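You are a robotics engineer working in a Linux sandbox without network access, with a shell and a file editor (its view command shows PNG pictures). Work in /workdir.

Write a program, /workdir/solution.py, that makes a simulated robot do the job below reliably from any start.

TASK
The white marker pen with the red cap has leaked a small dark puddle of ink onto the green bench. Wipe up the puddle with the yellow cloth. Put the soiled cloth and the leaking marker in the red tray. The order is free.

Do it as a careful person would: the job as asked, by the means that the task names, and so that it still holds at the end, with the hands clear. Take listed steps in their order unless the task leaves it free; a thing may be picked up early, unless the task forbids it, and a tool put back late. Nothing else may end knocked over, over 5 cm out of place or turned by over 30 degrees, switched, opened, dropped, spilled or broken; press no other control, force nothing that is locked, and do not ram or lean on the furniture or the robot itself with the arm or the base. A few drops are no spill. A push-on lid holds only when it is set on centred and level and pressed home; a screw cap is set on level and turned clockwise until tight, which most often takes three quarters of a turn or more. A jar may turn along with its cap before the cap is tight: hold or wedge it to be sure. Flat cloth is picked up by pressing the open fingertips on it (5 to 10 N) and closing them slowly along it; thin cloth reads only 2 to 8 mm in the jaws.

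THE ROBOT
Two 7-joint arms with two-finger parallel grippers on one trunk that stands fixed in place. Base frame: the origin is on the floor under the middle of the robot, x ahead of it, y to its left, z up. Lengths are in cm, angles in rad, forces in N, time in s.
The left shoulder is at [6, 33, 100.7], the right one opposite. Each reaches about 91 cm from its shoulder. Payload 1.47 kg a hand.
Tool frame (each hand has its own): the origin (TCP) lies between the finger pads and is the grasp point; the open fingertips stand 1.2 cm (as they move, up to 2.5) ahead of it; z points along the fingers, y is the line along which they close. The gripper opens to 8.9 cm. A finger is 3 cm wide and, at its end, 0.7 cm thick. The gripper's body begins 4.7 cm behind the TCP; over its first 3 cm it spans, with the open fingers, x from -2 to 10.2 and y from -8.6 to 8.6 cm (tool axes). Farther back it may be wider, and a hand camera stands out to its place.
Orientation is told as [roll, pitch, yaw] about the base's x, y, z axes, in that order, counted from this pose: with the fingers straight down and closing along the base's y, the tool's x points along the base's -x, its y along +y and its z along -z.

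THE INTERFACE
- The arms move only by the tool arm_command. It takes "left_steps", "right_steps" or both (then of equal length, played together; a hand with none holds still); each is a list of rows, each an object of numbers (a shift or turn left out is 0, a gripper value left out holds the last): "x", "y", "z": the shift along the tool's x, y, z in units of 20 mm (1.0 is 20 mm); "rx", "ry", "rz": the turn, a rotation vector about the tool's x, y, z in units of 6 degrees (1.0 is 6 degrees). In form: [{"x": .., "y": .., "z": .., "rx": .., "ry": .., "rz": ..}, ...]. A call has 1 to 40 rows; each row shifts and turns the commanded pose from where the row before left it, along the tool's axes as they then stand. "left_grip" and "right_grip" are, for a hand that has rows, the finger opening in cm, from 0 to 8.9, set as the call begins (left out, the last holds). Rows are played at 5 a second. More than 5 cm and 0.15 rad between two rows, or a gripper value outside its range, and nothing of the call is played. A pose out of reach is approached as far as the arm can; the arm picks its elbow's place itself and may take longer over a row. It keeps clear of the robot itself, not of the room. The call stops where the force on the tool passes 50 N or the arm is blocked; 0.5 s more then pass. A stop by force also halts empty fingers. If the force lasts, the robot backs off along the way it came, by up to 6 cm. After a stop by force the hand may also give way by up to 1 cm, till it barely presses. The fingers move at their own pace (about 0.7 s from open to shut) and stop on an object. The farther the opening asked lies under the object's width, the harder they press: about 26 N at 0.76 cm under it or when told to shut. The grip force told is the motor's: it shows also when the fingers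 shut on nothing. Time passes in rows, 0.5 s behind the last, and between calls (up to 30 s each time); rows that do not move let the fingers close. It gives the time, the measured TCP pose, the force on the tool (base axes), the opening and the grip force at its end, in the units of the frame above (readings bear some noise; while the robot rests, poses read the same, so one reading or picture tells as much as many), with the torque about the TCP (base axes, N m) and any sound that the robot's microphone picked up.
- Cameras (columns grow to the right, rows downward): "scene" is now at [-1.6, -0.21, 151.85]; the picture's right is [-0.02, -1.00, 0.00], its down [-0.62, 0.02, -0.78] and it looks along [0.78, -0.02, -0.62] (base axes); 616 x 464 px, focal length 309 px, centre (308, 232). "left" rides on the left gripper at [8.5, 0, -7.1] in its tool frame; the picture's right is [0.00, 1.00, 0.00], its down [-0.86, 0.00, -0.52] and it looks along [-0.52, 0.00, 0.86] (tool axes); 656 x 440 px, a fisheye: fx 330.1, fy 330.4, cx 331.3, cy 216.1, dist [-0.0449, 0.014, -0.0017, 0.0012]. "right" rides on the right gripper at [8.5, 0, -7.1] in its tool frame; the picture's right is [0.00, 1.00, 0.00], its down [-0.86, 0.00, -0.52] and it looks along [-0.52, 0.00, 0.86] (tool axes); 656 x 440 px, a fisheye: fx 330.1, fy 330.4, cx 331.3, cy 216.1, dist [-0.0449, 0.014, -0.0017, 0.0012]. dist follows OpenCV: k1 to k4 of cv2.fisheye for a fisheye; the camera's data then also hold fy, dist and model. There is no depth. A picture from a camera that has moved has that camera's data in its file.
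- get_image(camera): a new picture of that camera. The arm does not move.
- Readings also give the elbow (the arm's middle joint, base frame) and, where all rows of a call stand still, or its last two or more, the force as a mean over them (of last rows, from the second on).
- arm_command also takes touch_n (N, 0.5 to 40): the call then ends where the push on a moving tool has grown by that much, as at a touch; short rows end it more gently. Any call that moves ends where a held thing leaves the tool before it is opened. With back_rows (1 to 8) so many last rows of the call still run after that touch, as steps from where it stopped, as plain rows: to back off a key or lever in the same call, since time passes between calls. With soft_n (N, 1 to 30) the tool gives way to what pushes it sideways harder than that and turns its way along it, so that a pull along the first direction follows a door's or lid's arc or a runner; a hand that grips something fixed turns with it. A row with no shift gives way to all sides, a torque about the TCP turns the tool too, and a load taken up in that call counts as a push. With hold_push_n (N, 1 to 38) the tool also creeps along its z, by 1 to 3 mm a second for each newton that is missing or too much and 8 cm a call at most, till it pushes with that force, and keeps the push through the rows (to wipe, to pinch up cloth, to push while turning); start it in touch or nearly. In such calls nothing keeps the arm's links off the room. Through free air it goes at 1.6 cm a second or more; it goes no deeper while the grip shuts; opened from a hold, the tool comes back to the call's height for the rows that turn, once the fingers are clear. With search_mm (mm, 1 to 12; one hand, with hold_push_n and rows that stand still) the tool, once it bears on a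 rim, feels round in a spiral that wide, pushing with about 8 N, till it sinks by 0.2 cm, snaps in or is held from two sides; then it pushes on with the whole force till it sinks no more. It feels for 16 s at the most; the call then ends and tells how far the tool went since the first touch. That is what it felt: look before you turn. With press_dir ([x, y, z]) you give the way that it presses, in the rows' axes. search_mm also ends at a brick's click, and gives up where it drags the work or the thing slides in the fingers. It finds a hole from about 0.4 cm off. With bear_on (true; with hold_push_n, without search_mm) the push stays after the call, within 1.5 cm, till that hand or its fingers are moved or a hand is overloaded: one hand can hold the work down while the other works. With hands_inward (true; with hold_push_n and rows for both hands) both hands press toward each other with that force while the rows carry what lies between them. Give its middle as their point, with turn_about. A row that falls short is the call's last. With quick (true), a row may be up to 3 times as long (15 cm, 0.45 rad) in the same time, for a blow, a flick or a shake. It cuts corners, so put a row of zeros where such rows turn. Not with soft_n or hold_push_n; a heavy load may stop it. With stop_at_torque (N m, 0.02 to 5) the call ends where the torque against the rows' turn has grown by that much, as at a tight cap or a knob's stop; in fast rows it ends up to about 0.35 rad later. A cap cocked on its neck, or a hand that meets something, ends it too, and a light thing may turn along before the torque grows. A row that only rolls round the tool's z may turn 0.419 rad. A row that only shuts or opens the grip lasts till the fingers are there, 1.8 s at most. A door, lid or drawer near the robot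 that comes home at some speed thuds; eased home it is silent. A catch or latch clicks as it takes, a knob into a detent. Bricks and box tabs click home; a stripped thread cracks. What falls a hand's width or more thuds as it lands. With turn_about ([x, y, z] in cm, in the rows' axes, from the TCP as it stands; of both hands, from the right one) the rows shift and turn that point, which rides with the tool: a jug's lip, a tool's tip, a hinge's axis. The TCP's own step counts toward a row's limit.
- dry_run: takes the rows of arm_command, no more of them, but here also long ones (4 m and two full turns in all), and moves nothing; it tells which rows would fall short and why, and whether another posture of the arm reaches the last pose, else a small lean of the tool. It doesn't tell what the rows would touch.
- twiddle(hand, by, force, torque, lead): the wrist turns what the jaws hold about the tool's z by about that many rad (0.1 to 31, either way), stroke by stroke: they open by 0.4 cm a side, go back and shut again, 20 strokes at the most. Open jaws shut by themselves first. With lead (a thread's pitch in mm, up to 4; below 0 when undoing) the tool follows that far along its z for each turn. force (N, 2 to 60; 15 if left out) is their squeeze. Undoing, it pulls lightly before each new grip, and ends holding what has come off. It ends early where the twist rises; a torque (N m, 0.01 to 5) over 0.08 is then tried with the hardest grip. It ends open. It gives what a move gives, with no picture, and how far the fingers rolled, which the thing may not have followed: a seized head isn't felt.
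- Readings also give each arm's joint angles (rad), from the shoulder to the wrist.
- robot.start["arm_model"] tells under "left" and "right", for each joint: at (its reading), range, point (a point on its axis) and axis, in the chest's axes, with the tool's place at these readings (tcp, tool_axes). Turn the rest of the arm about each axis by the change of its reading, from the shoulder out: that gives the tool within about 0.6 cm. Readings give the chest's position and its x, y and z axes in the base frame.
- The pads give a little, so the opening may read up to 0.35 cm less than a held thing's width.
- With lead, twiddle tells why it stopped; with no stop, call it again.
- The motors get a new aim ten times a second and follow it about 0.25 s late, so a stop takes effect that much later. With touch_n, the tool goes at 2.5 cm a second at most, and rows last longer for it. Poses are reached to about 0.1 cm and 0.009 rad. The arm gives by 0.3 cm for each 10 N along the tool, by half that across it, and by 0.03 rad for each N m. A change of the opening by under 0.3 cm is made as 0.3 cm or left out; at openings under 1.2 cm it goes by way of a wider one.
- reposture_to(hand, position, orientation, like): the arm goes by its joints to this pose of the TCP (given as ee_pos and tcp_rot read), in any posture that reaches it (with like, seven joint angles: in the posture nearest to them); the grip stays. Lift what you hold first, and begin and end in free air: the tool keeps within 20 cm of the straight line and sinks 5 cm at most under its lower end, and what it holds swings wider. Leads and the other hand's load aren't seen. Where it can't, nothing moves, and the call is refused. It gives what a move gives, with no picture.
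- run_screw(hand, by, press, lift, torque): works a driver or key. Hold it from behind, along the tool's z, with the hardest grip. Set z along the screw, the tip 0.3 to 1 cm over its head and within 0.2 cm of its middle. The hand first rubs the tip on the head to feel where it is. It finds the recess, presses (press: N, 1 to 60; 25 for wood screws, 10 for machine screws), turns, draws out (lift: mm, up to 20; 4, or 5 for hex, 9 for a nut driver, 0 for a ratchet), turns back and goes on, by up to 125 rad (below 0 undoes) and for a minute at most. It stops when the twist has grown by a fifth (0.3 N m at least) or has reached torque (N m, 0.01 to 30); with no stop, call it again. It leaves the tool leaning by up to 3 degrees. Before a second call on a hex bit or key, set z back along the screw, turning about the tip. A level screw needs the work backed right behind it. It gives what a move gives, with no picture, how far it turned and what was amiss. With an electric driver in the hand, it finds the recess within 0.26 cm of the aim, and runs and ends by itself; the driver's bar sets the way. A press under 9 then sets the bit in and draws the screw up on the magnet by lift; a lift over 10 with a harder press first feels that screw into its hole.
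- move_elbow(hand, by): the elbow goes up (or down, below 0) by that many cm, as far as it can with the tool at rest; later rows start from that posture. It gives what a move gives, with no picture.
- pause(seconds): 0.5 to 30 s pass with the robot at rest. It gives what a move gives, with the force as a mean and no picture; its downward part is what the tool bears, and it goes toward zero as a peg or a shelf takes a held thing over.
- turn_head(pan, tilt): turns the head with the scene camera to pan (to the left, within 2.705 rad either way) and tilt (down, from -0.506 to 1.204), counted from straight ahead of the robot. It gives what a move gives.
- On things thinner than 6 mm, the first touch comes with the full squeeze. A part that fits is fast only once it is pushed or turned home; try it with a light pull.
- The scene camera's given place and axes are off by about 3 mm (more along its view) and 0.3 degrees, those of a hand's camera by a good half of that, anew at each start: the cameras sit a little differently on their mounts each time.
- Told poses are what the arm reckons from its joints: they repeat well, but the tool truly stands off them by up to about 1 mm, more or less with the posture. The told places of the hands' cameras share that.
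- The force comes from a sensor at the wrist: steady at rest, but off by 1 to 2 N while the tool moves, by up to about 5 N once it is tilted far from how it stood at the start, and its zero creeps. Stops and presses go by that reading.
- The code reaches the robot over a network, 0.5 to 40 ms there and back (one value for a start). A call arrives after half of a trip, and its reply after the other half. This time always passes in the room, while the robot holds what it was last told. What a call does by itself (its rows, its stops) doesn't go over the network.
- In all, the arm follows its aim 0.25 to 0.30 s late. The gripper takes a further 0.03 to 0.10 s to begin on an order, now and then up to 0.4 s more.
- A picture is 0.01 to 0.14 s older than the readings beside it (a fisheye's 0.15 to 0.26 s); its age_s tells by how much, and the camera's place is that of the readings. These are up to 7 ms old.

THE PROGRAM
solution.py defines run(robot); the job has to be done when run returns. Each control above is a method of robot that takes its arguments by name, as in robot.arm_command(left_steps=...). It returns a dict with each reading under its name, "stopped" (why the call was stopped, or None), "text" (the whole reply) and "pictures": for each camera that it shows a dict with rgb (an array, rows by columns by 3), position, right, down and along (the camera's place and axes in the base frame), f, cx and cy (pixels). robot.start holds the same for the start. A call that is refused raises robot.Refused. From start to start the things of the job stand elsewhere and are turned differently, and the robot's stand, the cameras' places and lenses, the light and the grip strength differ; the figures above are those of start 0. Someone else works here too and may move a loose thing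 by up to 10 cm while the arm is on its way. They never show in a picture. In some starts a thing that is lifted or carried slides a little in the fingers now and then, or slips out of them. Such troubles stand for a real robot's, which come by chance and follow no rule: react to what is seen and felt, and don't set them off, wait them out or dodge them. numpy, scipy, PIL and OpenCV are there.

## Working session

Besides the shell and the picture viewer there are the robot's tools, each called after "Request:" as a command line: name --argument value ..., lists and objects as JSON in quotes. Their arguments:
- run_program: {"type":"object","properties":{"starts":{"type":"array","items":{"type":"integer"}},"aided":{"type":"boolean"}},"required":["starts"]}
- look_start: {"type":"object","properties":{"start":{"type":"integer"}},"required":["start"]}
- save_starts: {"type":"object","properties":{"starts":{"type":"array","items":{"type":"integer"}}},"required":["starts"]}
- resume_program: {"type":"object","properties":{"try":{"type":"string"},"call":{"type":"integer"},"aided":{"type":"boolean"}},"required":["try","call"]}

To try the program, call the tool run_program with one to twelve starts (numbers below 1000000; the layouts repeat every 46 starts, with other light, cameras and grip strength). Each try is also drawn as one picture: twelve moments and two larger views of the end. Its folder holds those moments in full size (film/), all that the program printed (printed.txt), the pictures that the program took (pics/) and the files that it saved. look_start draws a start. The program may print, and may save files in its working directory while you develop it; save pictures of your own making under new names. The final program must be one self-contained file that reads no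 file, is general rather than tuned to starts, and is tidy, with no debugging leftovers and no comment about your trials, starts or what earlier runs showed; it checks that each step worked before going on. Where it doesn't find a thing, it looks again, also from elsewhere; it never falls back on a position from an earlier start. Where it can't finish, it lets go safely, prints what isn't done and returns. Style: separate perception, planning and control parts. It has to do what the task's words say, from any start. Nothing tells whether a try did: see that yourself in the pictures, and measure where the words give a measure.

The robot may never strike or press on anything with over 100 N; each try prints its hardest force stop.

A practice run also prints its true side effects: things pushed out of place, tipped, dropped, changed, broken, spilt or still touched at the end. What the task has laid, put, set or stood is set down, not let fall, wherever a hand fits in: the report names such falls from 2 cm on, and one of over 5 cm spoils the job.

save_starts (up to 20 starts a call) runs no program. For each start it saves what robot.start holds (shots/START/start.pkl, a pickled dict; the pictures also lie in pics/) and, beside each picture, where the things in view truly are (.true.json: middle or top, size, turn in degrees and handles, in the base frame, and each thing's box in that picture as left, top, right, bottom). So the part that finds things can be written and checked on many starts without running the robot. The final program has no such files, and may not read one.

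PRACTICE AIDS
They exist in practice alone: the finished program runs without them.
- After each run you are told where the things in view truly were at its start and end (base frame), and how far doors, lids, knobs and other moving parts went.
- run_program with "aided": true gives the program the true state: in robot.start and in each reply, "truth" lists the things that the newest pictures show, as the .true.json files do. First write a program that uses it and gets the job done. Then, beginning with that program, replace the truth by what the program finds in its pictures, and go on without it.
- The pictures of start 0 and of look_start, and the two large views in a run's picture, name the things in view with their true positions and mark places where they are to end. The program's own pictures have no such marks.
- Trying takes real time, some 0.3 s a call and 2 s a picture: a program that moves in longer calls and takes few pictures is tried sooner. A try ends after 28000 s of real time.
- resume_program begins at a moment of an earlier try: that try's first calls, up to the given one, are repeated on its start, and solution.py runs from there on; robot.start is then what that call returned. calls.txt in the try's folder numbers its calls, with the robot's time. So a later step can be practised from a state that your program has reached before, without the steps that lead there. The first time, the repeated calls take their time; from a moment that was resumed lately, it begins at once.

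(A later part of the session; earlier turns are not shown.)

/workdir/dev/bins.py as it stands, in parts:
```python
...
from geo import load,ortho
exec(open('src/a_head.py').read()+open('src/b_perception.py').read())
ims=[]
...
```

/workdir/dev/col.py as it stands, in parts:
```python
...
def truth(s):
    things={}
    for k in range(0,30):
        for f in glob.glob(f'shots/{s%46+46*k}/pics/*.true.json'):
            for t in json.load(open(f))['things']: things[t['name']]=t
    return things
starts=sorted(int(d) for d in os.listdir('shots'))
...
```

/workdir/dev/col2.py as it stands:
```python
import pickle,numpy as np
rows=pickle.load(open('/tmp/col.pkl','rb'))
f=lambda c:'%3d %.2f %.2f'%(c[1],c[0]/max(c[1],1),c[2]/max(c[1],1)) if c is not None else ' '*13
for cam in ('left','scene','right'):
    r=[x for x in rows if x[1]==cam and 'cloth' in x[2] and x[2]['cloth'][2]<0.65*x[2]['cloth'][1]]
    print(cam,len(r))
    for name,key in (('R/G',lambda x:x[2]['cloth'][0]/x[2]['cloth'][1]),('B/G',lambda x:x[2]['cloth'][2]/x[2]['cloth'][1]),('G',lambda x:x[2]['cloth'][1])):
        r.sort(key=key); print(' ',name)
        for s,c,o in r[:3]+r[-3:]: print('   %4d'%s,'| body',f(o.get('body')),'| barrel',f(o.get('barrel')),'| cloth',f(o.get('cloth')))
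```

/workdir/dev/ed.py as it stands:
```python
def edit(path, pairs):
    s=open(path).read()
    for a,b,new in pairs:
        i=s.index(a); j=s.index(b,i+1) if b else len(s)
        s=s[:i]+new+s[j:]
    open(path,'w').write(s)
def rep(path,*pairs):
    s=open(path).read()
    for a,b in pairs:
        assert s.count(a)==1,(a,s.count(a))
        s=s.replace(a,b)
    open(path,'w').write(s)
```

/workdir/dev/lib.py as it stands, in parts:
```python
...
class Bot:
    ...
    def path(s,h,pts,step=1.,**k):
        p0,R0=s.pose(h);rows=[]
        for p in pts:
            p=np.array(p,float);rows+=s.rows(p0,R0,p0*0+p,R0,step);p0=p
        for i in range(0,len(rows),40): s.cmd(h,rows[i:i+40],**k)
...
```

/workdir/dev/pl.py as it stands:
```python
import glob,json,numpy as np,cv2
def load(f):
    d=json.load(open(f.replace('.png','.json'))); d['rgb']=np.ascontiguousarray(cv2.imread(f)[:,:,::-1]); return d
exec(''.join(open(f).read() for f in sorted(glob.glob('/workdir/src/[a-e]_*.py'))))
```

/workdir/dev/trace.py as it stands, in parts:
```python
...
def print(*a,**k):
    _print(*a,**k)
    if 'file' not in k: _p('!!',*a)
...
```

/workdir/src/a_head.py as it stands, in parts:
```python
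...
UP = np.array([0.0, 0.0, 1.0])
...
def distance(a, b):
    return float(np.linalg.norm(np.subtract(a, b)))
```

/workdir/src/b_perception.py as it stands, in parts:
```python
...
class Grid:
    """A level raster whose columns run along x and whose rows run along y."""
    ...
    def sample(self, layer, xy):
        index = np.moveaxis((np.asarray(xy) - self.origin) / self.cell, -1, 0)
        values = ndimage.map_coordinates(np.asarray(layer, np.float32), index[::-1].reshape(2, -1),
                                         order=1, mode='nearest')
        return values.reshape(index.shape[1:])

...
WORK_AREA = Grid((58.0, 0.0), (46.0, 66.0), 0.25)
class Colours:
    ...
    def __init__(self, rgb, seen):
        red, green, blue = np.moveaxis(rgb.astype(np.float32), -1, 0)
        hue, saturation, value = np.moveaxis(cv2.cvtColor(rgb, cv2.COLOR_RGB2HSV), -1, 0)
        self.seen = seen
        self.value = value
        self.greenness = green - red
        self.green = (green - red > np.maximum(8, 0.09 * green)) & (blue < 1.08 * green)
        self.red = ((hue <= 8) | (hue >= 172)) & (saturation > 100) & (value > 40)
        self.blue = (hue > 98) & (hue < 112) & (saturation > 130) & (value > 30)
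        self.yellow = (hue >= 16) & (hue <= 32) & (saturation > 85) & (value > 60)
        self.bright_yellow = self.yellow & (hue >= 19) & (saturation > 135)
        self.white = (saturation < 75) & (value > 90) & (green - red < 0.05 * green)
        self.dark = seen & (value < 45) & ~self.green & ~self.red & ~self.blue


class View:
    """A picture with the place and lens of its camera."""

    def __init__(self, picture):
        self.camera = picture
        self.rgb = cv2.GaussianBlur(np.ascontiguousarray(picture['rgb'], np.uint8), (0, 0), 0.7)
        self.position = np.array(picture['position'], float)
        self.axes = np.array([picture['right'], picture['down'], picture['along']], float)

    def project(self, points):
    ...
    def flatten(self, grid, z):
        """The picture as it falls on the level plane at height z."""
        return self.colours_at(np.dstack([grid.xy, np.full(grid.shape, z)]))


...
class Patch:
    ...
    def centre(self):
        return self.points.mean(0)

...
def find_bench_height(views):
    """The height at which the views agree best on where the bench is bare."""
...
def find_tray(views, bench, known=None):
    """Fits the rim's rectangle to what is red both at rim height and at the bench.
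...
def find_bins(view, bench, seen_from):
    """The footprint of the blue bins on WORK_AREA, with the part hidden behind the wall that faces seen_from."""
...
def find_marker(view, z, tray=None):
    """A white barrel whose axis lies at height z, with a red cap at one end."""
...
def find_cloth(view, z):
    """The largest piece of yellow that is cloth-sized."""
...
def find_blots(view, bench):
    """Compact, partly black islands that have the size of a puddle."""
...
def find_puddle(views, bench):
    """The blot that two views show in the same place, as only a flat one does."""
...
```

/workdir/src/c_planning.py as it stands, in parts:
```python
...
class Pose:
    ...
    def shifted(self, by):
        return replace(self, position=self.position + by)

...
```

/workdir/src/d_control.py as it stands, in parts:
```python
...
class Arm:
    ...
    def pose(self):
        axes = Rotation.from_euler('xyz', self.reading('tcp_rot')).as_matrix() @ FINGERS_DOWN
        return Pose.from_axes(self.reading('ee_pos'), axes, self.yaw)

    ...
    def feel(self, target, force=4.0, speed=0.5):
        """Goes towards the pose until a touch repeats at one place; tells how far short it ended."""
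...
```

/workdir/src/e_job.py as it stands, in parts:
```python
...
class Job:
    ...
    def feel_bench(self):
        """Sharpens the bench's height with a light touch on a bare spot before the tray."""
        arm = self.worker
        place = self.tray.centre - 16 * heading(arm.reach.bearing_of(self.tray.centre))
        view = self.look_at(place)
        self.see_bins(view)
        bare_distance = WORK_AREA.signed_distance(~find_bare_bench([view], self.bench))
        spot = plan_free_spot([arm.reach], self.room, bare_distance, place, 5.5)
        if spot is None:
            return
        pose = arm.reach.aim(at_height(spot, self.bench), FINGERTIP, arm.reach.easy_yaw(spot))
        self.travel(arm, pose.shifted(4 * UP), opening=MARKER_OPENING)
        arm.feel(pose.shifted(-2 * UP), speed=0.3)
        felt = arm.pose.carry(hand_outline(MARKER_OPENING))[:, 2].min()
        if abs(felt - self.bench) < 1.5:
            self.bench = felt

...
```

Request:
save_starts --starts '[460014,460015,460016,460017,460018,460019,460020,460021,460022,460023,460024,460025,460026,460027,460028,460029,460030,460031,460032,460033]'

```text
shots/460014: start.pkl, pics/000_scene.true.json, pics/000_right.true.json, pics/000_left.true.json
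shots/460015: start.pkl, pics/000_scene.true.json, pics/000_right.true.json, pics/000_left.true.json
shots/460016: start.pkl, pics/000_scene.true.json, pics/000_right.true.json, pics/000_left.true.json
shots/460017: start.pkl, 
shots/460018: start.pkl, 
shots/460019: start.pkl, 
shots/460020: start.pkl, pics/000_scene.true.json, pics/000_right.true.json, pics/000_left.true.json
shots/460021: start.pkl, pics/000_scene.true.json, pics/000_right.true.json, pics/000_left.true.json
shots/460022: start.pkl, pics/000_scene.true.json, pics/000_right.true.json, pics/000_left.true.json
shots/460023: start.pkl, 
shots/460024: start.pkl, pics/000_scene.true.json, pics/000_right.true.json, pics/000_left.true.json
shots/460025: start.pkl, 
shots/460026: start.pkl, pics/000_scene.true.json, pics/000_right.true.json, pics/000_left.true.json
shots/460027: start.pkl, pics/000_scene.true.json, pics/000_right.true.json, pics/000_left.true.json
shots/460028: start.pkl, pics/000_scene.true.json, pics/000_right.true.json, pics/000_left.true.json
shots/460029: start.pkl, pics/000_scene.true.json, pics/000_right.true.json, pics/000_left.true.json
shots/460030: start.pkl, pics/000_scene.true.json, pics/000_right.true.json, pics/000_left.true.json
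shots/460031: start.pkl, pics/000_scene.true.json, pics/000_right.true.json, pics/000_left.true.json
shots/460032: start.pkl, pics/000_scene.true.json, pics/000_right.true.json, pics/000_left.true.json
shots/460033: start.pkl, pics/000_scene.true.json, pics/000_right.true.json, pics/000_left.true.json
```

```bash
cd /workdir; python3 dev/col.py >/dev/null; python3 dev/col2.py
```

```text
left 213
  R/G
     29 | body 158 0.96 0.95 | barrel 229 0.98 0.92 | cloth 189 1.12 0.36
    153 | body 171 1.10 0.91 | barrel 222 1.00 0.95 | cloth 226 1.13 0.37
    338 | body 137 1.12 0.78 | barrel 253 1.01 0.90 | cloth 223 1.14 0.35
   46004 | body 108 1.12 0.82 | barrel 241 1.06 0.91 | cloth 185 1.31 0.31
     22 | body 132 1.20 0.83 | barrel 228 1.09 0.88 | cloth 170 1.32 0.32
    159 | body 111 1.14 0.79 | barrel 213 1.09 0.89 | cloth 157 1.32 0.32
  B/G
   460032 | body 135 1.04 0.90 | barrel 201 1.04 0.91 | cloth 183 1.22 0.29
    139 | body  94 1.17 0.70 | barrel 121 1.20 0.89 | cloth 165 1.28 0.30
     32 | body 114 1.04 0.92 | barrel 253 1.01 0.92 | cloth 175 1.25 0.30
    102 | body 105 1.07 0.77 | barrel 200 1.04 0.92 | cloth 163 1.23 0.39
    299 | body 154 1.01 0.94 | barrel 185 0.93 0.96 | cloth 184 1.16 0.39
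     23 | body 146 1.12 0.86 | barrel 234 1.03 0.93 | cloth 201 1.23 0.39
  G
     25 | body  63 1.08 0.81 | barrel 143 1.07 0.88 | cloth 112 1.28 0.30
      3 | body 103 1.18 0.87 | barrel 167 1.10 0.95 | cloth 144 1.28 0.32
     18 | body 119 1.02 0.88 | barrel 192 0.98 0.90 | cloth 148 1.18 0.33
     14 | body 164 1.05 0.92 | barrel 255 1.00 0.99 | cloth 220 1.16 0.33
    338 | body 137 1.12 0.78 | barrel 253 1.01 0.90 | cloth 223 1.14 0.35
    153 | body 171 1.10 0.91 | barrel 222 1.00 0.95 | cloth 226 1.13 0.37
scene 212
  R/G
    153 | body               | barrel 236 0.93 0.97 | cloth 188 1.05 0.40
    230 | body               | barrel 168 0.95 1.04 | cloth 174 1.10 0.39
    102 | body               | barrel 195 1.03 0.91 | cloth 111 1.11 0.52
    307 | body               | barrel 189 1.15 0.91 | cloth 156 1.33 0.33
      6 | body               | barrel 202 1.14 0.86 | cloth 161 1.34 0.34
    298 | body               | barrel 215 1.09 0.89 | cloth 170 1.35 0.32
  B/G
    124 | body               | barrel 138 1.06 0.93 | cloth 167 1.26 0.31
   460032 | body               | barrel 182 1.02 0.94 | cloth 193 1.27 0.31
   460031 | body               | barrel 180 1.08 0.91 | cloth 176 1.30 0.32
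    149 | body               | barrel 183 1.07 0.90 | cloth  87 1.30 0.54
    242 | body               | barrel  80 1.06 0.81 | cloth  75 1.31 0.56
     10 | body               | barrel 217 1.05 0.90 | cloth 123 1.11 0.57
  G
    242 | body               | barrel  80 1.06 0.81 | cloth  75 1.31 0.56
    149 | body               | barrel 183 1.07 0.90 | cloth  87 1.30 0.54
      5 | body               | barrel 217 1.01 0.91 | cloth  88 1.26 0.52
     17 | body               | barrel 248 1.00 0.99 | cloth 217 1.17 0.36
     95 | body               | barrel 227 1.02 0.95 | cloth 218 1.17 0.35
    141 | body               | barrel 232 1.03 0.98 | cloth 229 1.11 0.35
right 211
  R/G
    150 | body 123 1.02 0.90 | barrel 255 1.00 1.00 | cloth 236 1.08 0.50
   460021 | body 118 1.07 0.78 | barrel 254 1.00 0.93 | cloth 229 1.11 0.41
    338 | body  92 0.96 0.91 | barrel 225 1.00 0.90 | cloth 193 1.11 0.50
   460014 | body  83 1.13 0.80 | barrel 204 1.18 0.85 | cloth 170 1.35 0.42
    187 | body  96 1.17 0.77 | barrel 182 1.16 0.84 | cloth 163 1.36 0.39
     93 | body 105 1.35 0.77 | barrel 216 1.18 0.79 | cloth 171 1.49 0.37
  B/G
     93 | body 105 1.35 0.77 | barrel 216 1.18 0.79 | cloth 171 1.49 0.37
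   46014 | body 128 1.09 0.88 | barrel 242 1.05 0.87 | cloth 194 1.31 0.37
    113 | body  94 1.10 0.79 | barrel 209 1.03 0.89 | cloth 164 1.24 0.37
    338 | body  92 0.96 0.91 | barrel 225 1.00 0.90 | cloth 193 1.11 0.50
     95 | body 121 1.05 0.92 | barrel 201 1.05 0.99 | cloth 211 1.19 0.50
    150 | body 123 1.02 0.90 | barrel 255 1.00 1.00 | cloth 236 1.08 0.50
  G
      4 | body 104 1.10 0.91 | barrel 207 1.06 0.92 | cloth 148 1.25 0.39
    108 | body  92 1.04 0.93 | barrel 192 1.09 0.89 | cloth 153 1.25 0.41
    341 | body  92 1.03 0.85 | barrel 195 1.04 0.92 | cloth 154 1.23 0.40
    299 | body 129 1.05 0.90 | barrel 203 1.04 0.93 | cloth 225 1.13 0.43
   460021 | body 118 1.07 0.78 | barrel 254 1.00 0.93 | cloth 229 1.11 0.41
    150 | body 123 1.02 0.90 | barrel 255 1.00 1.00 | cloth 236 1.08 0.50
```

```bash
cd /workdir && cat > dev/col3.py <<'EOF'
import sys; sys.path.insert(0,'dev')
from pl import *
import pickle
rows=pickle.load(open('/tmp/col.pkl','rb'))
def refs(rgb):
    p=cv2.resize(rgb,None,fx=0.25,fy=0.25,interpolation=cv2.INTER_AREA).reshape(-1,3).astype(float)
    p=p[(p[:,1]>30)&(p.max(1)<250)]
    r,b=np.log((p[:,0]+1)/p[:,1]),np.log((p[:,2]+1)/p[:,1]); g=p[:,1]
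    out={}
    for n,m in dict(grey=(g>90)&(abs(r-0.05)<0.4)&(abs(b+0.1)<0.35),grey2=(g>140)&(abs(r-0.05)<0.4)&(abs(b+0.1)<0.35),yellow=(g>100)&(r>-0.1)&(r<0.6)&(b<-0.6),green=(r<-0.25)&(b<0)&(b>-0.5)).items():
        out[n]=(np.median(r[m]),np.median(b[m]),m.sum()) if m.sum()>10 else (np.nan,np.nan,0)
    return out
D=[]
cache={}
for s,cam,o in rows:
    if s not in cache: cache={s:pickle.load(open(f'shots/{s}/start.pkl','rb'))}
    if 'cloth' not in o or o['cloth'][2]>0.52*o['cloth'][1] or o['cloth'][1]<110: continue
    e=refs(cache[s]['pictures'][cam]['rgb'])
    if 'body' in o: e['body']=(np.log(o['body'][0]/o['body'][1]),np.log(o['body'][2]/o['body'][1]),1)
    D.append((s,cam,o,e))
for cam in ('left','right','scene'):
    d=[x for x in D if x[1]==cam]
    cr=np.array([np.log(x[2]['cloth'][0]/x[2]['cloth'][1]) for x in d])
    ok=np.array(['barrel' in x[2] and 130<x[2]['barrel'].max()<245 for x in d])
    br=np.array([np.log(x[2]['barrel'][[0,2]]/x[2]['barrel'][1]) if k else (np.nan,np.nan) for x,k in zip(d,ok)])
    print(cam,len(d),'cloth r sd %.3f'%cr.std(),'barrel r %.3f sd %.3f b %.3f sd %.3f'%(np.nanmean(br[:,0]),np.nanstd(br[:,0]),np.nanmean(br[:,1]),np.nanstd(br[:,1])))
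    for n in d[0][3]:
        e=np.array([x[3][n] for x in d])
        print('  %-7s r %.3f sd %.3f b %.3f sd %.3f n min %d| resid cloth %.3f barrel r %.3f b %.3f'%(n,np.nanmean(e[:,0]),np.nanstd(e[:,0]),np.nanmean(e[:,1]),np.nanstd(e[:,1]),e[:,2].min(),np.nanstd(cr-e[:,0]),np.nanstd(br[:,0]-e[:,0]),np.nanstd(br[:,1]-e[:,1])), [np.round(x[3][n][:2],2) for x in d if x[0]==93])
for run in ('022_start93','022_start1'):
    for f in sorted(glob.glob(f'runs/{run}/pics/*_right.png'))[:16]:
        rgb=load(f)['rgb']; e=refs(rgb); bd=np.median(rgb[418:438,150:500].reshape(-1,3),0)
        print(f[-24:],{k:tuple(float(round(q,2)) for q in v[:2]) for k,v in e.items()},np.log(bd[[0,2]]/bd[1]).round(2))
EOF
python3 dev/col3.py 2>&1 | cut -c1-200
```

```text
left 213 cloth r sd 0.027 barrel r 0.084 sd 0.155 b -0.094 sd 0.034
  grey    r 0.041 sd 0.024 b -0.097 sd 0.027 n min 349| resid cloth 0.023 barrel r 0.154 b 0.034 [array([ 0.07, -0.12])]
  grey2   r 0.038 sd 0.030 b -0.093 sd 0.027 n min 50| resid cloth 0.020 barrel r 0.153 b 0.035 [array([ 0.08, -0.14])]
  yellow  r 0.217 sd 0.029 b -1.045 sd 0.073 n min 81| resid cloth 0.009 barrel r 0.151 b 0.073 [array([ 0.26, -1.15])]
  green   r -0.458 sd 0.029 b -0.223 sd 0.027 n min 2810| resid cloth 0.023 barrel r 0.152 b 0.039 [array([-0.43, -0.27])]
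  body    r 0.090 sd 0.041 b -0.182 sd 0.080 n min 1| resid cloth 0.033 barrel r 0.153 b 0.080 [array([ 0.1 , -0.23])]
right 211 cloth r sd 0.036 barrel r 0.050 sd 0.035 b -0.088 sd 0.036
  grey    r 0.068 sd 0.035 b -0.125 sd 0.041 n min 1061| resid cloth 0.035 barrel r 0.029 b 0.039 [array([ 0.26, -0.25])]
  grey2   r 0.032 sd 0.050 b -0.095 sd 0.032 n min 50| resid cloth 0.042 barrel r 0.047 b 0.036 [array([ 0.2 , -0.24])]
  yellow  r 0.204 sd 0.035 b -0.814 sd 0.063 n min 16| resid cloth 0.008 barrel r 0.023 b 0.060 [array([ 0.35, -0.81])]
  green   r -0.471 sd 0.033 b -0.239 sd 0.033 n min 963| resid cloth 0.025 barrel r 0.025 b 0.036 [array([-0.34, -0.45])]
  body    r 0.055 sd 0.052 b -0.138 sd 0.046 n min 1| resid cloth 0.044 barrel r 0.036 b 0.050 [array([ 0.3 , -0.26])]
scene 205 cloth r sd 0.031 barrel r 0.048 sd 0.036 b -0.090 sd 0.039
  grey    r 0.028 sd 0.030 b -0.071 sd 0.025 n min 5450| resid cloth 0.016 barrel r 0.031 b 0.037 [array([ 0.03, -0.08])]
  grey2   r 0.025 sd 0.029 b -0.061 sd 0.024 n min 1685| resid cloth 0.015 barrel r 0.030 b 0.037 [array([ 0.03, -0.07])]
  yellow  r 0.216 sd 0.032 b -0.996 sd 0.059 n min 34| resid cloth 0.011 barrel r 0.030 b 0.062 [array([ 0.22, -1.05])]
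  green   r -0.471 sd 0.038 b -0.221 sd 0.027 n min 807| resid cloth 0.023 barrel r 0.035 b 0.037 [array([-0.46, -0.22])]
art93/pics/000_right.png {'grey': (0.26, -0.25), 'grey2': (0.2, -0.24), 'yellow': (0.35, -0.81), 'green': (-0.34, -0.45)} [ 0.29 -0.26]
art93/pics/006_right.png {'grey': (0.27, -0.32), 'grey2': (0.35, -0.32), 'yellow': (0.44, -1.1), 'green': (-0.34, -0.44)} [ 0.35 -0.33]
art93/pics/016_right.png {'grey': (0.27, -0.28), 'grey2': (0.35, -0.33), 'yellow': (nan, nan), 'green': (-0.39, -0.42)} [ 0.34 -0.35]
art93/pics/019_right.png {'grey': (0.22, -0.31), 'grey2': (0.35, -0.33), 'yellow': (0.38, -0.9), 'green': (-0.34, -0.43)} [ 0.27 -0.34]
art93/pics/022_right.png {'grey': (0.03, -0.31), 'grey2': (0.33, -0.31), 'yellow': (0.37, -1.07), 'green': (-0.32, -0.45)} [ 0.17 -0.31]
art93/pics/024_right.png {'grey': (0.27, -0.27), 'grey2': (0.3, -0.31), 'yellow': (0.46, -1.42), 'green': (-0.31, -0.44)} [ 0.3  -0.32]
art93/pics/026_right.png {'grey': (0.22, -0.27), 'grey2': (0.35, -0.34), 'yellow': (nan, nan), 'green': (-0.33, -0.41)} [ 0.25 -0.34]
art93/pics/033_right.png {'grey': (0.27, -0.3), 'grey2': (0.35, -0.32), 'yellow': (0.43, -1.14), 'green': (-0.39, -0.41)} [ 0.34 -0.33]
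art93/pics/034_right.png {'grey': (0.27, -0.3), 'grey2': (0.35, -0.32), 'yellow': (0.43, -1.13), 'green': (-0.38, -0.41)} [ 0.34 -0.34]
art93/pics/037_right.png {'grey': (0.11, -0.31), 'grey2': (0.34, -0.32), 'yellow': (0.36, -0.89), 'green': (-0.34, -0.43)} [ 0.34 -0.33]
art93/pics/039_right.png {'grey': (0.24, -0.3), 'grey2': (0.34, -0.31), 'yellow': (0.39, -1.06), 'green': (-0.32, -0.45)} [ 0.33 -0.32]
art93/pics/041_right.png {'grey': (0.26, -0.28), 'grey2': (0.29, -0.3), 'yellow': (0.4, -1.18), 'green': (-0.31, -0.44)} [ 0.33 -0.31]
art93/pics/044_right.png {'grey': (0.14, -0.29), 'grey2': (0.34, -0.32), 'yellow': (0.37, -0.9), 'green': (-0.33, -0.41)} [ 0.34 -0.33]
art93/pics/053_right.png {'grey': (0.27, -0.3), 'grey2': (0.35, -0.32), 'yellow': (0.41, -0.99), 'green': (-0.38, -0.41)} [ 0.35 -0.33]
art93/pics/054_right.png {'grey': (0.26, -0.28), 'grey2': (0.33, -0.31), 'yellow': (0.41, -1.01), 'green': (-0.38, -0.41)} [ 0.34 -0.33]
art93/pics/056_right.png {'grey': (0.27, -0.31), 'grey2': (0.35, -0.32), 'yellow': (0.4, -0.93), 'green': (-0.34, -0.43)} [ 0.35 -0.34]
tart1/pics/000_right.png {'grey': (0.07, -0.1), 'grey2': (0.02, -0.07), 'yellow': (0.19, -0.79), 'green': (-0.48, -0.22)} [ 0.05 -0.06]
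tart1/pics/005_right.png {'grey': (0.1, -0.15), 'grey2': (0.1, -0.11), 'yellow': (0.2, -0.86), 'green': (-0.5, -0.23)} [ 0.1  -0.11]
tart1/pics/014_right.png {'grey': (0.1, -0.12), 'grey2': (0.1, -0.12), 'yellow': (nan, nan), 'green': (-0.6, -0.22)} [ 0.13 -0.13]
tart1/pics/018_right.png {'grey': (0.03, -0.07), 'grey2': (0.0, -0.03), 'yellow': (nan, nan), 'green': (-0.59, -0.2)} [ 0.01 -0.04]
tart1/pics/028_right.png {'grey': (0.02, -0.08), 'grey2': (0.0, -0.04), 'yellow': (0.18, -0.68), 'green': (-0.56, -0.21)} [ 0.01 -0.04]
tart1/pics/032_right.png {'grey': (0.02, -0.07), 'grey2': (0.0, -0.03), 'yellow': (nan, nan), 'green': (-0.59, -0.19)} [ 0.02 -0.04]
tart1/pics/039_right.png {'grey': (0.02, -0.03), 'grey2': (0.01, -0.03), 'yellow': (nan, nan), 'green': (-0.66, -0.19)} [ 0.09 -0.04]
tart1/pics/043_right.png {'grey': (0.03, -0.09), 'grey2': (0.03, -0.05), 'yellow': (0.17, -0.61), 'green': (-0.49, -0.17)} [ 0.09 -0.05]
tart1/pics/052_right.png {'grey': (0.02, -0.09), 'grey2': (-0.01, -0.04), 'yellow': (0.2, -0.8), 'green': (-0.56, -0.21)} [ 0.   -0.05]
tart1/pics/055_right.png {'grey': (0.05, -0.1), 'grey2': (0.01, -0.03), 'yellow': (0.21, -0.99), 'green': (-0.55, -0.25)} [ 0.03 -0.05]
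tart1/pics/057_right.png {'grey': (0.04, -0.09), 'grey2': (0.01, -0.06), 'yellow': (0.21, -1.16), 'green': (-0.52, -0.24)} [ 0.   -0.05]
tart1/pics/061_right.png {'grey': (0.04, -0.14), 'grey2': (0.02, -0.08), 'yellow': (0.22, -1.16), 'green': (-0.53, -0.23)} [ 0.05 -0.11]
tart1/pics/078_right.png {'grey': (0.04, -0.14), 'grey2': (0.01, -0.06), 'yellow': (0.17, -0.8), 'green': (-0.46, -0.24)} [ 0.05 -0.03]
tart1/pics/094_right.png {'grey': (0.04, -0.13), 'grey2': (0.0, -0.04), 'yellow': (0.17, -0.95), 'green': (-0.47, -0.25)} [ 0.05 -0.03]
tart1/pics/097_right.png {'grey': (0.01, -0.09), 'grey2': (0.0, -0.05), 'yellow': (0.16, -0.92), 'green': (-0.54, -0.2)} [ 0.   -0.06]
tart1/pics/107_right.png {'grey': (0.0, -0.09), 'grey2': (-0.01, -0.04), 'yellow': (0.27, -0.99), 'green': (-0.54, -0.2)} [ 0.   -0.04]
```

```bash
cd /workdir && cat > dev/col4.py <<'EOF'
import glob,cv2,numpy as np,collections
def cast(rgb,lo=120):
    p=rgb[::4,::4].reshape(-1,3).astype(float)
    pale=p[(p[:,1]>lo)&(p.min(1)>0.5*p.max(1))&(p.max(1)<250)]
    return (np.median(pale/pale[:,1:2],axis=0)[[0,2]] if len(pale) else (np.nan,np.nan)),len(pale)
fs=sorted(glob.glob('runs/0[12]*/pics/*.png')); print(len(fs))
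R={lo:[] for lo in (100,120,140,160)}
for f in fs:
    rgb=cv2.imread(f)[:,:,::-1]
    for lo in R:
        c,n=cast(rgb,lo); R[lo].append((*c,n))
keep=np.array(['start93' not in f for f in fs])
for lo in R:
    a=np.array(R[lo]); print(lo)
    for k,n in enumerate(('r','b','n')): print('  ',n,np.nanpercentile(a[keep,k],[0,0.2,1,5,50,95,99,99.8,100]).round(2),'| 93:',np.nanpercentile(a[~keep&np.array(['right' in f for f in fs]),k],[0,5,50,100]).round(2))
    o=np.argsort(a[:,0]); print('   ',[fs[i][5:] for i in o[:4]])
EOF
python3 dev/col4.py
```

```text
1662
100
   r [0.72 0.79 0.88 0.95 1.02 1.1  1.18 1.25 1.28] | 93: [0.97 1.2  1.29 1.38]
   b [0.78 0.79 0.79 0.81 0.88 0.94 0.97 0.99 0.99] | 93: [0.73 0.73 0.76 0.81]
   n [  189.     283.45   643.82   973.1   2237.    8944.   10069.   10654.
 10861.  ] | 93: [ 361.   726.2 1326.  3327. ]
    ['012_start13/pics/025_right.png', '015_start13/pics/024_right.png', '017_start29/pics/095_right.png', '019_start23/pics/076_right.png']
120
   r [0.74 0.89 0.93 0.97 1.02 1.09 1.12 1.14 1.16] | 93: [1.19 1.27 1.34 1.41]
   b [0.76 0.78 0.81 0.84 0.9  0.96 0.98 0.99 1.  ] | 93: [0.72 0.72 0.74 0.82]
   n [ 131.    178.99  282.58  487.   1188.   7602.   8747.16 9014.76 9109.  ] | 93: [ 176.  414.  701. 1852.]
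    ['012_start13/pics/025_right.png', '015_start13/pics/024_right.png', '017_start30/pics/133_right.png', '017_start30/pics/123_right.png']
140
   r [0.9  0.93 0.94 0.98 1.03 1.12 1.15 1.16 1.18] | 93: [1.16 1.26 1.39 1.42]
   b [0.76 0.77 0.79 0.83 0.9  0.96 0.97 0.98 0.99] | 93: [0.72 0.72 0.73 0.82]
   n [  61.     74.62  128.    221.    679.   5027.2  6383.56 7769.95 7843.  ] | 93: [ 94.  151.8 394.  790. ]
    ['017_start30/pics/123_right.png', '017_start30/pics/133_right.png', '012_start20/pics/082_right.png', '021_start47/pics/190_right.png']
160
   r [0.89 0.93 0.96 0.99 1.04 1.14 1.17 1.18 1.18] | 93: [1.25 1.27 1.4  1.42]
   b [0.75 0.76 0.77 0.81 0.88 0.95 0.97 0.98 0.99] | 93: [0.71 0.72 0.73 0.81]
   n [   0.     43.37   61.     98.    363.   2620.   3702.   5225.54 5551.  ] | 93: [ 28.   42.8 224.  548. ]
    ['012_start13/pics/030_right.png', '017_start30/pics/133_right.png', '017_start26/pics/091_right.png', '011_start26/pics/084_right.png']
```

```bash
cd /workdir && cat > /tmp/e3.py <<'EOF'
import sys; sys.path.insert(0,'dev')
from ed import *
rep('src/b_perception.py',('''class View:
    """A picture with''','''def white_balanced(rgb):
    """The picture without as much of its colour cast as goes beyond that of ordinary warm light."""
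    pixels = rgb[::4, ::4].reshape(-1, 3).astype(float)
    pale = pixels[(pixels[:, 1] > 140) & (pixels.min(1) > 0.5 * pixels.max(1)) & (pixels.max(1) < 250)]
    if len(pale) < 30:
        return rgb
    cast = np.median(pale / pale[:, 1:2], axis=0)
    gains = np.clip(cast, (0.98, 1.0, 0.82), (1.12, 1.0, 0.97)) / cast
    return np.minimum(rgb * (gains / gains.min()), 255).astype(np.uint8)


class View:
    """A picture with'''),
("""        self.rgb = cv2.GaussianBlur(np.ascontiguousarray(picture['rgb'], np.uint8), (0, 0), 0.7)
""","""        self.rgb = cv2.GaussianBlur(white_balanced(np.ascontiguousarray(picture['rgb'], np.uint8)), (0, 0), 0.7)
"""))
EOF
python3 /tmp/e3.py; cat > dev/tcast.py <<'EOF'
import sys; sys.path.insert(0,'dev')
import pl
from pl import *
from multiprocessing import Pool
import collections,random
fs=sorted(glob.glob('runs/01[127]*/pics/*_right.png')); random.seed(1); fs=random.sample(fs,int(sys.argv[1]))
def alter(rgb,g,noise=0,blur=0):
    lin=(rgb/255.)**2.2*np.array(g)**2.2
    out=255*np.minimum(lin,1)**(1/2.2)
    if blur: out=cv2.GaussianBlur(out,(0,0),blur)
    if noise: out=out+np.random.default_rng(0).normal(0,noise,out.shape)
    return np.clip(out,0,255).astype(np.uint8)
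ALT={'same':((1,1,1),),'warm':((1.12,.93,.82),),'warm2':((1.2,.9,.72),),'cool':((.86,1,1.15),),'cool2':((.76,.97,1.25),),'green':((.9,1.05,.9),),'magenta':((1.08,.92,1.08),),
 'dark':((.7,.7,.7),),'dark2':((.55,.55,.55),),'bright':((1.3,1.3,1.3),),'noise':((1,1,1),8),'blur':((1,1,1),0,1.5)}
wb=pl.white_balanced
def see(p,rgb,use):
    pl.white_balanced=wb if use else (lambda r:r)
    v=View({**p,'rgb':rgb})
    t=find_tray([v],76.0); m=find_marker(v,76.9,t); c=find_cloth(v,76.3); b=find_blots(v,76.0)
    bins=find_bins(v,76.0,t.centre if t else np.array([75,-17.]))
    return dict(tray=t and t.centre,marker=m and m.centre,cloth=c and c.centre,blot=WORK_AREA.xy[max(b,key=np.count_nonzero)].mean(0) if b else None,
        bins=WORK_AREA.xy[bins].mean(0)/3 if bins.any() else None)
def job(f):
    p=load(f); ref=see(p,p['rgb'],False); out=[]
    for n,a in ALT.items():
        rgb=alter(p['rgb'],*a)
        for use in ((0,1) if len(set(a[0]))>1 else (1,)):
            r=see(p,rgb,use)
            for k in ref:
                if ref[k] is not None: out.append((n,use,k,r[k] is not None and distance(r[k],ref[k])<1.0))
    return out
with Pool(2) as P: res=sum(P.map(job,fs),[])
T=collections.defaultdict(list)
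for n,u,k,ok in res: T[n,u,k].append(ok)
for n in ALT:
    for u in (0,1):
        if (n,u,'tray') in T: print('%-8s'%n,'wb' if u else '  ',' '.join('%s %d/%d'%(k,sum(T[n,u,k]),len(T[n,u,k])) for k in ('tray','marker','cloth','blot','bins')))
EOF
time python3 dev/tcast.py 70
```

```text
same     wb tray 51/51 marker 49/49 cloth 46/46 blot 36/36 bins 56/56
warm        tray 50/51 marker 6/49 cloth 5/46 blot 34/36 bins 47/56
warm     wb tray 51/51 marker 39/49 cloth 31/46 blot 35/36 bins 53/56
warm2       tray 50/51 marker 0/49 cloth 2/46 blot 27/36 bins 40/56
warm2    wb tray 50/51 marker 28/49 cloth 25/46 blot 33/36 bins 46/56
cool        tray 49/51 marker 15/49 cloth 36/46 blot 32/36 bins 54/56
cool     wb tray 50/51 marker 37/49 cloth 40/46 blot 35/36 bins 53/56
cool2       tray 49/51 marker 6/49 cloth 18/46 blot 28/36 bins 52/56
cool2    wb tray 48/51 marker 31/49 cloth 35/46 blot 33/36 bins 52/56
green       tray 49/51 marker 10/49 cloth 42/46 blot 25/36 bins 53/56
green    wb tray 51/51 marker 40/49 cloth 43/46 blot 35/36 bins 56/56
magenta     tray 51/51 marker 46/49 cloth 3/46 blot 34/36 bins 48/56
magenta  wb tray 51/51 marker 47/49 cloth 28/46 blot 35/36 bins 54/56
dark     wb tray 51/51 marker 48/49 cloth 44/46 blot 36/36 bins 55/56
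dark2    wb tray 51/51 marker 45/49 cloth 43/46 blot 36/36 bins 52/56
bright   wb tray 51/51 marker 46/49 cloth 45/46 blot 35/36 bins 54/56
noise    wb tray 51/51 marker 49/49 cloth 45/46 blot 35/36 bins 52/56
blur     wb tray 51/51 marker 47/49 cloth 46/46 blot 36/36 bins 56/56
real	7m37.163s
user	14m29.828s
sys	0m13.780s
```

```bash
cd /workdir && cat > dev/col5.py <<'EOF'
import sys; sys.path.insert(0,'dev')
from col import *
import random
# residual colour of cloth and barrel after each way of balancing, with made-up casts on top of the natural ones
def alter(rgb,g): return np.clip(rgb*np.array(g),0,255).astype(np.uint8)
def e_none(rgb): return np.array([1.04,1,0.9])
def e_simple(rgb):
    p=rgb[::4,::4].reshape(-1,3).astype(float)
    pale=p[(p[:,1]>140)&(p.min(1)>0.5*p.max(1))&(p.max(1)<250)]
    return np.median(pale/pale[:,1:2],axis=0) if len(pale)>=30 else e_none(rgb)
def e_top(rgb):
    p=rgb[::4,::4].reshape(-1,3).astype(float)+1
    pale=p[(p.min(1)>0.45*p.max(1))&(p.max(1)<252)]
    pale=pale[np.argsort(pale.min(1))[-400:]]
    return np.median(pale/pale[:,1:2],axis=0)
def e_two(rgb):
    p=rgb[::4,::4].reshape(-1,3).astype(float)+1
    p=p[(p.max(1)<252)&(p[:,1]>40)]
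    ratio=p/p[:,1:2]
    cast=np.ones(3)
    for _ in range(3):
        r=ratio/cast
        pale=(r.min(1)>0.5*r.max(1))
        top=np.argsort(np.where(pale,(p/cast).min(1),0))[-400:]
        green=(r[:,0]<0.8)&(r[:,2]<1.05)&(r[:,2]>0.55)
        cast=np.sqrt(np.median(ratio[top],0)/(1.04,1,0.9)*np.median(ratio[green],0)/(0.61,1,0.8)) if green.sum()>50 else np.median(ratio[top],0)/(1.04,1,0.9)
    return cast*(1.04,1,0.9)
E=dict(none=e_none,simple=e_simple,top=e_top,two=e_two)
ALT={'same':(1,1,1),'warm':(1.12,.93,.82),'warm2':(1.2,.9,.72),'cool':(.86,1,1.15),'green':(.9,1.05,.9),'magenta':(1.08,.92,1.08),'dark':(.6,.6,.6)}
D=[]
for s in starts[::2]+[93]:
    st=pickle.load(open(f'shots/{s}/start.pkl','rb')); T=truth(s)
    for cam in ('scene','left','right'):
        v=View(st['pictures'][cam]); v.rgb=cv2.GaussianBlur(np.ascontiguousarray(st['pictures'][cam]['rgb'],np.uint8),(0,0),0.7)
        c=np.array(T['cleaning cloth']['centre']); p=sample(v,[c+(a,b,0) for a in range(-5,6) for b in range(-5,6)])
        if p is None: continue
        p=np.median(p,0)
        if p[2]>0.52*p[1] or p[1]<110: continue
        D.append((st['pictures'][cam]['rgb'],p))
for f in random.Random(0).sample(sorted(glob.glob('runs/0[12]*/pics/*_right.png')),400):
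    rgb=load(f)['rgb']; p=rgb[::4,::4].reshape(-1,3).astype(float)
    y=p[(p[:,1]>110)&(p[:,2]<0.52*p[:,1])&(p[:,0]<1.6*p[:,1])&(p[:,0]>p[:,1])]
    if len(y)>400 and 'start93' not in f: D.append((rgb,np.median(y,0)))
print(len(D))
for n,g in ALT.items():
    line='%-8s'%n
    for k,e in E.items():
        res=[]
        for rgb,p in D:
            gains=np.array([1.04,1,.9])/e(alter(rgb,g)); gains/=gains.min()
            q=np.minimum(alter(p,g)*gains,255); res.append(q[0]/q[1])
        line+=' | %s '%k+' '.join('%.2f'%x for x in np.percentile(res,[0,1,50,99,100]))
    print(line,flush=True)
EOF
time python3 dev/col5.py
```

```text
447
same     | none 1.08 1.14 1.24 1.34 1.49 | simple 1.06 1.13 1.26 1.38 1.42 | top 1.03 1.12 1.25 1.33 1.40 | two 1.06 1.13 1.24 1.34 1.40
warm     | none 1.16 1.25 1.47 1.60 1.63 | simple 1.02 1.07 1.24 1.38 1.60 | top 1.01 1.07 1.25 1.37 1.44 | two 1.00 1.04 1.24 1.35 1.40
warm2    | none 1.20 1.29 1.57 1.75 1.80 | simple 1.00 1.01 1.24 1.73 1.77 | top 1.00 1.00 1.22 1.42 1.77 | two 1.00 1.00 1.20 1.35 1.40
cool     | none 0.93 0.98 1.06 1.15 1.28 | simple 1.00 1.01 1.21 1.33 1.41 | top 1.00 1.00 1.21 1.32 1.39 | two 1.00 1.02 1.23 1.35 1.39
green    | none 0.93 0.97 1.06 1.14 1.28 | simple 1.03 1.11 1.26 1.37 1.43 | top 1.03 1.11 1.24 1.33 1.40 | two 0.95 1.10 1.24 1.34 1.40
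magenta  | none 1.18 1.27 1.45 1.57 1.62 | simple 1.00 1.06 1.23 1.37 1.41 | top 1.00 1.06 1.24 1.36 1.41 | two 1.00 1.07 1.23 1.35 1.40
dark     | none 1.09 1.14 1.24 1.34 1.50 | simple 1.12 1.17 1.26 1.35 1.50 | top 1.11 1.15 1.26 1.36 1.40 | two 1.08 1.14 1.22 1.32 1.35
real	1m15.303s
user	1m5.932s
sys	0m9.330s
```

```bash
cd /workdir && cat > /tmp/e4.py <<'EOF'
import sys; sys.path.insert(0,'dev')
from ed import *
edit('src/b_perception.py',[('def white_balanced','class View:','''def white_balanced(rgb):
    """The picture with its colour cast evened out, so that the lightest pale parts are a warm white."""
    pixels = rgb[::4, ::4].reshape(-1, 3) + 1.0
    pale = (pixels.min(1) > 0.45 * pixels.max(1)) & (pixels.max(1) < 252)
    lightest = pixels[np.argsort(pale * pixels.min(1))[-400:]]
    gains = np.clip((1.04, 1.0, 0.9) / np.median(lightest / lightest[:, 1:2], axis=0), 0.7, 1.4)
    return np.minimum(rgb * (gains / gains.min()), 255).astype(np.uint8)


''')])
rep('src/b_perception.py',("(hue >= 16) & (hue <= 32) & (saturation > 85)","(hue >= 16) & (hue <= 33) & (saturation > 85)"),
("self.yellow & (hue >= 19) & (saturation > 135)","self.yellow & (saturation > 135)"),
("(saturation < 75) & (value > 90) & (green - red < 0.05 * green)","(saturation < 85) & (value > 90) & (green - red < 0.07 * green)"))
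EOF
python3 /tmp/e4.py; cat > dev/tstart.py <<'EOF'
import sys; sys.path.insert(0,'dev')
from col import *
from multiprocessing import Pool
def job(s):
    st=pickle.load(open(f'shots/{s}/start.pkl','rb')); T=truth(s)
    views=[View(p) for p in st['pictures'].values()]
    z=find_bench_height(views); msg=[]
    if z is None or abs(z-76)>1.0: msg.append(f'bench {z}')
    t=find_tray(views,76.0)
    if not t or distance(t.centre,T['reject tray']['centre'][:2])>1.2: msg.append(f'tray {t}')
    nm=nc=0
    for n,v in zip(st['pictures'],views):
        m=find_marker(v,76.9,t); c=find_cloth(v,76.3)
        if m:
            if 'marker pen' in T and distance(m.centre,T['marker pen']['centre'][:2])>2.5: msg.append(f'marker {n} {m.centre.round(1)}')
            else: nm+=1
        if c:
            if distance(c.centre,T['cleaning cloth']['centre'][:2])>9 or c.area>420: msg.append(f'cloth {n} {c.centre.round(1)} {c.area}')
            else: nc+=1
    pud=find_puddle(views,76.0)
    if pud and distance(pud.centre-T['cleaning cloth']['centre'][:2],(-3,-27.9))>4: msg.append(f'puddle {pud.centre.round(1)}')
    return s,msg,nm,nc,pud is not None,z
with Pool(2) as P: R=P.map(job,starts)
for s,msg,*_ in R:
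    if msg: print(s,msg)
print('marker views',np.bincount([r[2] for r in R]),'cloth views',np.bincount([r[3] for r in R]),'puddle',sum(r[4] for r in R),len(R))
EOF
time python3 dev/tstart.py
```

```text
26 ['marker scene [ 67.  -38.6]']
151 ['bench 77.25']
46014 ['bench 77.25']
marker views [  0   0  32 182] cloth views [  0   0   0 214] puddle 164 214
real	2m25.439s
user	4m36.745s
sys	0m6.975s
```

```bash
cd /workdir && cat >> dev/tstart.py <<'EOF'
print('bench',np.unique([r[5] for r in R],return_counts=True))
EOF
python3 - <<'EOF'
import sys; sys.path.insert(0,'/workdir/dev')
import os; os.chdir('/workdir')
from col import *
print(truth(26)['marker pen'])
st=pickle.load(open('shots/26/start.pkl','rb'))
for n,p in st['pictures'].items():
    print(n,find_marker(View(p),76.9,None))
EOF
mkdir -p /tmp/old && rm -rf /tmp/old/* && cp -r dev /tmp/old/ && cp -r keep/src_v4b /tmp/old/src && ln -s /workdir/shots /tmp/old/shots && cd /tmp/old && sed -i 's#/workdir/src#/tmp/old/src#' dev/pl.py && python3 dev/tstart.py; cd /workdir;  python3 dev/tstart.py | tail -2
```

```text
{'name': 'marker pen', 'centre': [64.5, -38.2, 76.9], 'size': [13.5, 2.0, 1.8], 'yaw': 151.0, 'tilt': 0, 'foot_top_z': [76.0, 77.8], 'box': [100, 226, 115, 278]}
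scene Marker(centre=array([ 67.01840276, -38.62726008]), angle=2.649344980093258)
right Marker(centre=array([ 65.04633444, -38.90249646]), angle=2.6429109165131637)
left Marker(centre=array([ 65.24359173, -38.73550122]), angle=2.638637928625303)
26 ['marker scene [ 67.  -38.6]']
94 ['bench 77.25']
123 ['bench 77.25']
151 ['bench 77.25']
153 ['bench 77.25']
163 ['bench 77.25']
46014 ['bench 77.25']
marker views [  0   2  36 176] cloth views [  0   0   1 213] puddle 165 214
bench (array([75.  , 75.25, 75.5 , 75.75, 76.  , 76.25, 76.5 , 76.75, 77.  ,
       77.25]), array([ 1,  2,  9, 30, 35, 54, 38, 26, 13,  6]))
bench (array([75.  , 75.25, 75.5 , 75.75, 76.  , 76.25, 76.5 , 76.75, 77.  ,
       77.25]), array([ 1,  3,  7, 36, 39, 50, 30, 36, 10,  2]))
```

```bash
cd /workdir && cat > /tmp/e5.py <<'EOF'
import sys; sys.path.insert(0,'dev')
from ed import *
rep('src/e_job.py',("arm.feel(pose.shifted(-2 * UP), speed=0.3)","arm.feel(pose.shifted(-3 * UP), speed=0.3)"),
("if abs(felt - self.bench) < 1.5:","if -2.6 < felt - self.bench < 1.5:"))
rep('dev/tcast.py',("for use in ((0,1) if len(set(a[0]))>1 else (1,)):","for use in (1,):"),
("out.append((n,use,k,r[k] is not None and distance(r[k],ref[k])<1.0))","""
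                    out.append((n,use,k,r[k] is not None and distance(r[k],ref[k])<1.0))
                    if not out[-1][3] and k in('marker','cloth') and n in ('same','warm','cool'): print(n,k,f,ref[k].round(1),r[k] if r[k] is None else r[k].round(1),flush=True)"""))
EOF
python3 /tmp/e5.py; time python3 dev/tcast.py 70
```

```text
same cloth runs/012_start15/pics/081_right.png [ 53.3 -18.5] [ 56.  -20.4]
warm cloth runs/012_start15/pics/081_right.png [ 53.3 -18.5] [ 56.  -20.4]
cool cloth runs/012_start15/pics/081_right.png [ 53.3 -18.5] [ 56.  -20.4]
warm marker runs/012_start14/pics/032_right.png [ 72.2 -14.5] None
cool marker runs/012_start14/pics/032_right.png [ 72.2 -14.5] None
warm marker runs/011_start6/pics/030_right.png [ 80.  -16.8] None
warm marker runs/012_start0/pics/032_right.png [ 68.7 -13.6] None
cool marker runs/011_start6/pics/030_right.png [ 80.  -16.8] None
same marker runs/012_start4/pics/108_right.png [ 72.6 -17.7] None
warm marker runs/012_start4/pics/108_right.png [ 72.6 -17.7] None
cool marker runs/012_start4/pics/108_right.png [ 72.6 -17.7] None
warm cloth runs/017_start31/pics/038_right.png [ 62.3 -26.2] [ 61.3 -26.5]
cool cloth runs/017_start31/pics/038_right.png [ 62.3 -26.2] [ 61.2 -26.4]
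cool cloth runs/012_start13/pics/081_right.png [ 42.2 -16.1] [ 44.2 -15.8]
cool cloth runs/012_start21/pics/030_right.png [62.  19.6] None
same     wb tray 51/51 marker 49/50 cloth 45/46 blot 36/36 bins 56/56
warm     wb tray 51/51 marker 46/50 cloth 44/46 blot 36/36 bins 56/56
warm2    wb tray 51/51 marker 46/50 cloth 43/46 blot 36/36 bins 55/56
cool     wb tray 51/51 marker 47/50 cloth 42/46 blot 36/36 bins 56/56
cool2    wb tray 51/51 marker 46/50 cloth 42/46 blot 34/36 bins 53/56
green    wb tray 51/51 marker 48/50 cloth 46/46 blot 36/36 bins 56/56
magenta  wb tray 51/51 marker 48/50 cloth 45/46 blot 36/36 bins 56/56
dark     wb tray 51/51 marker 48/50 cloth 45/46 blot 36/36 bins 56/56
dark2    wb tray 51/51 marker 44/50 cloth 43/46 blot 35/36 bins 52/56
bright   wb tray 51/51 marker 45/50 cloth 43/46 blot 34/36 bins 54/56
noise    wb tray 51/51 marker 49/50 cloth 45/46 blot 35/36 bins 53/56
blur     wb tray 51/51 marker 49/50 cloth 46/46 blot 36/36 bins 56/56
real	5m9.440s
user	9m52.705s
sys	0m15.982s
```

```bash
cd /workdir && cat > dev/tmk.py <<'EOF'
import sys; sys.path.insert(0,'dev')
from pl import *
def alter(rgb,g): return np.clip(rgb*np.array(g),0,255).astype(np.uint8)
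rows=[]
for f in sys.argv[1:]:
    p=load(f); row=[]
    for g in ((1,1,1),(1.12,.93,.82),(.86,1,1.15)):
        v=View({**p,'rgb':alter(p['rgb'],g)}); t=find_tray([v],76.0); m=find_marker(v,76.9,t)
        grid=Grid(t.centre,13,0.1); c,r=v.project(np.dstack([grid.xy,np.full(grid.shape,76.9)]))
        im=cv2.remap(v.rgb,c,r,cv2.INTER_LINEAR); fl=v.flatten(grid,76.9)
        k=im.copy(); k[fl.white]=(0,0,255); k[fl.white&(fl.value>195)]=(0,255,255)
        print(f,g,m and m.centre.round(1))
        row+=[im,k] if g[0]!=.86 else [k]
    rows.append(np.hstack(row))
cv2.imwrite('v/m.png',np.vstack(rows)[:,:,::-1])
EOF
python3 dev/tmk.py runs/012_start14/pics/032_right.png runs/011_start6/pics/030_right.png runs/012_start0/pics/032_right.png runs/012_start4/pics/108_right.png
```

```text
runs/012_start14/pics/032_right.png (1, 1, 1) [ 72.3 -14.5]
runs/012_start14/pics/032_right.png (1.12, 0.93, 0.82) None
runs/012_start14/pics/032_right.png (0.86, 1, 1.15) None
runs/011_start6/pics/030_right.png (1, 1, 1) [ 80.  -16.8]
runs/011_start6/pics/030_right.png (1.12, 0.93, 0.82) None
runs/011_start6/pics/030_right.png (0.86, 1, 1.15) None
runs/012_start0/pics/032_right.png (1, 1, 1) [ 68.7 -13.6]
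runs/012_start0/pics/032_right.png (1.12, 0.93, 0.82) None
runs/012_start0/pics/032_right.png (0.86, 1, 1.15) [ 68.7 -13.8]
runs/012_start4/pics/108_right.png (1, 1, 1) None
runs/012_start4/pics/108_right.png (1.12, 0.93, 0.82) None
runs/012_start4/pics/108_right.png (0.86, 1, 1.15) None
```

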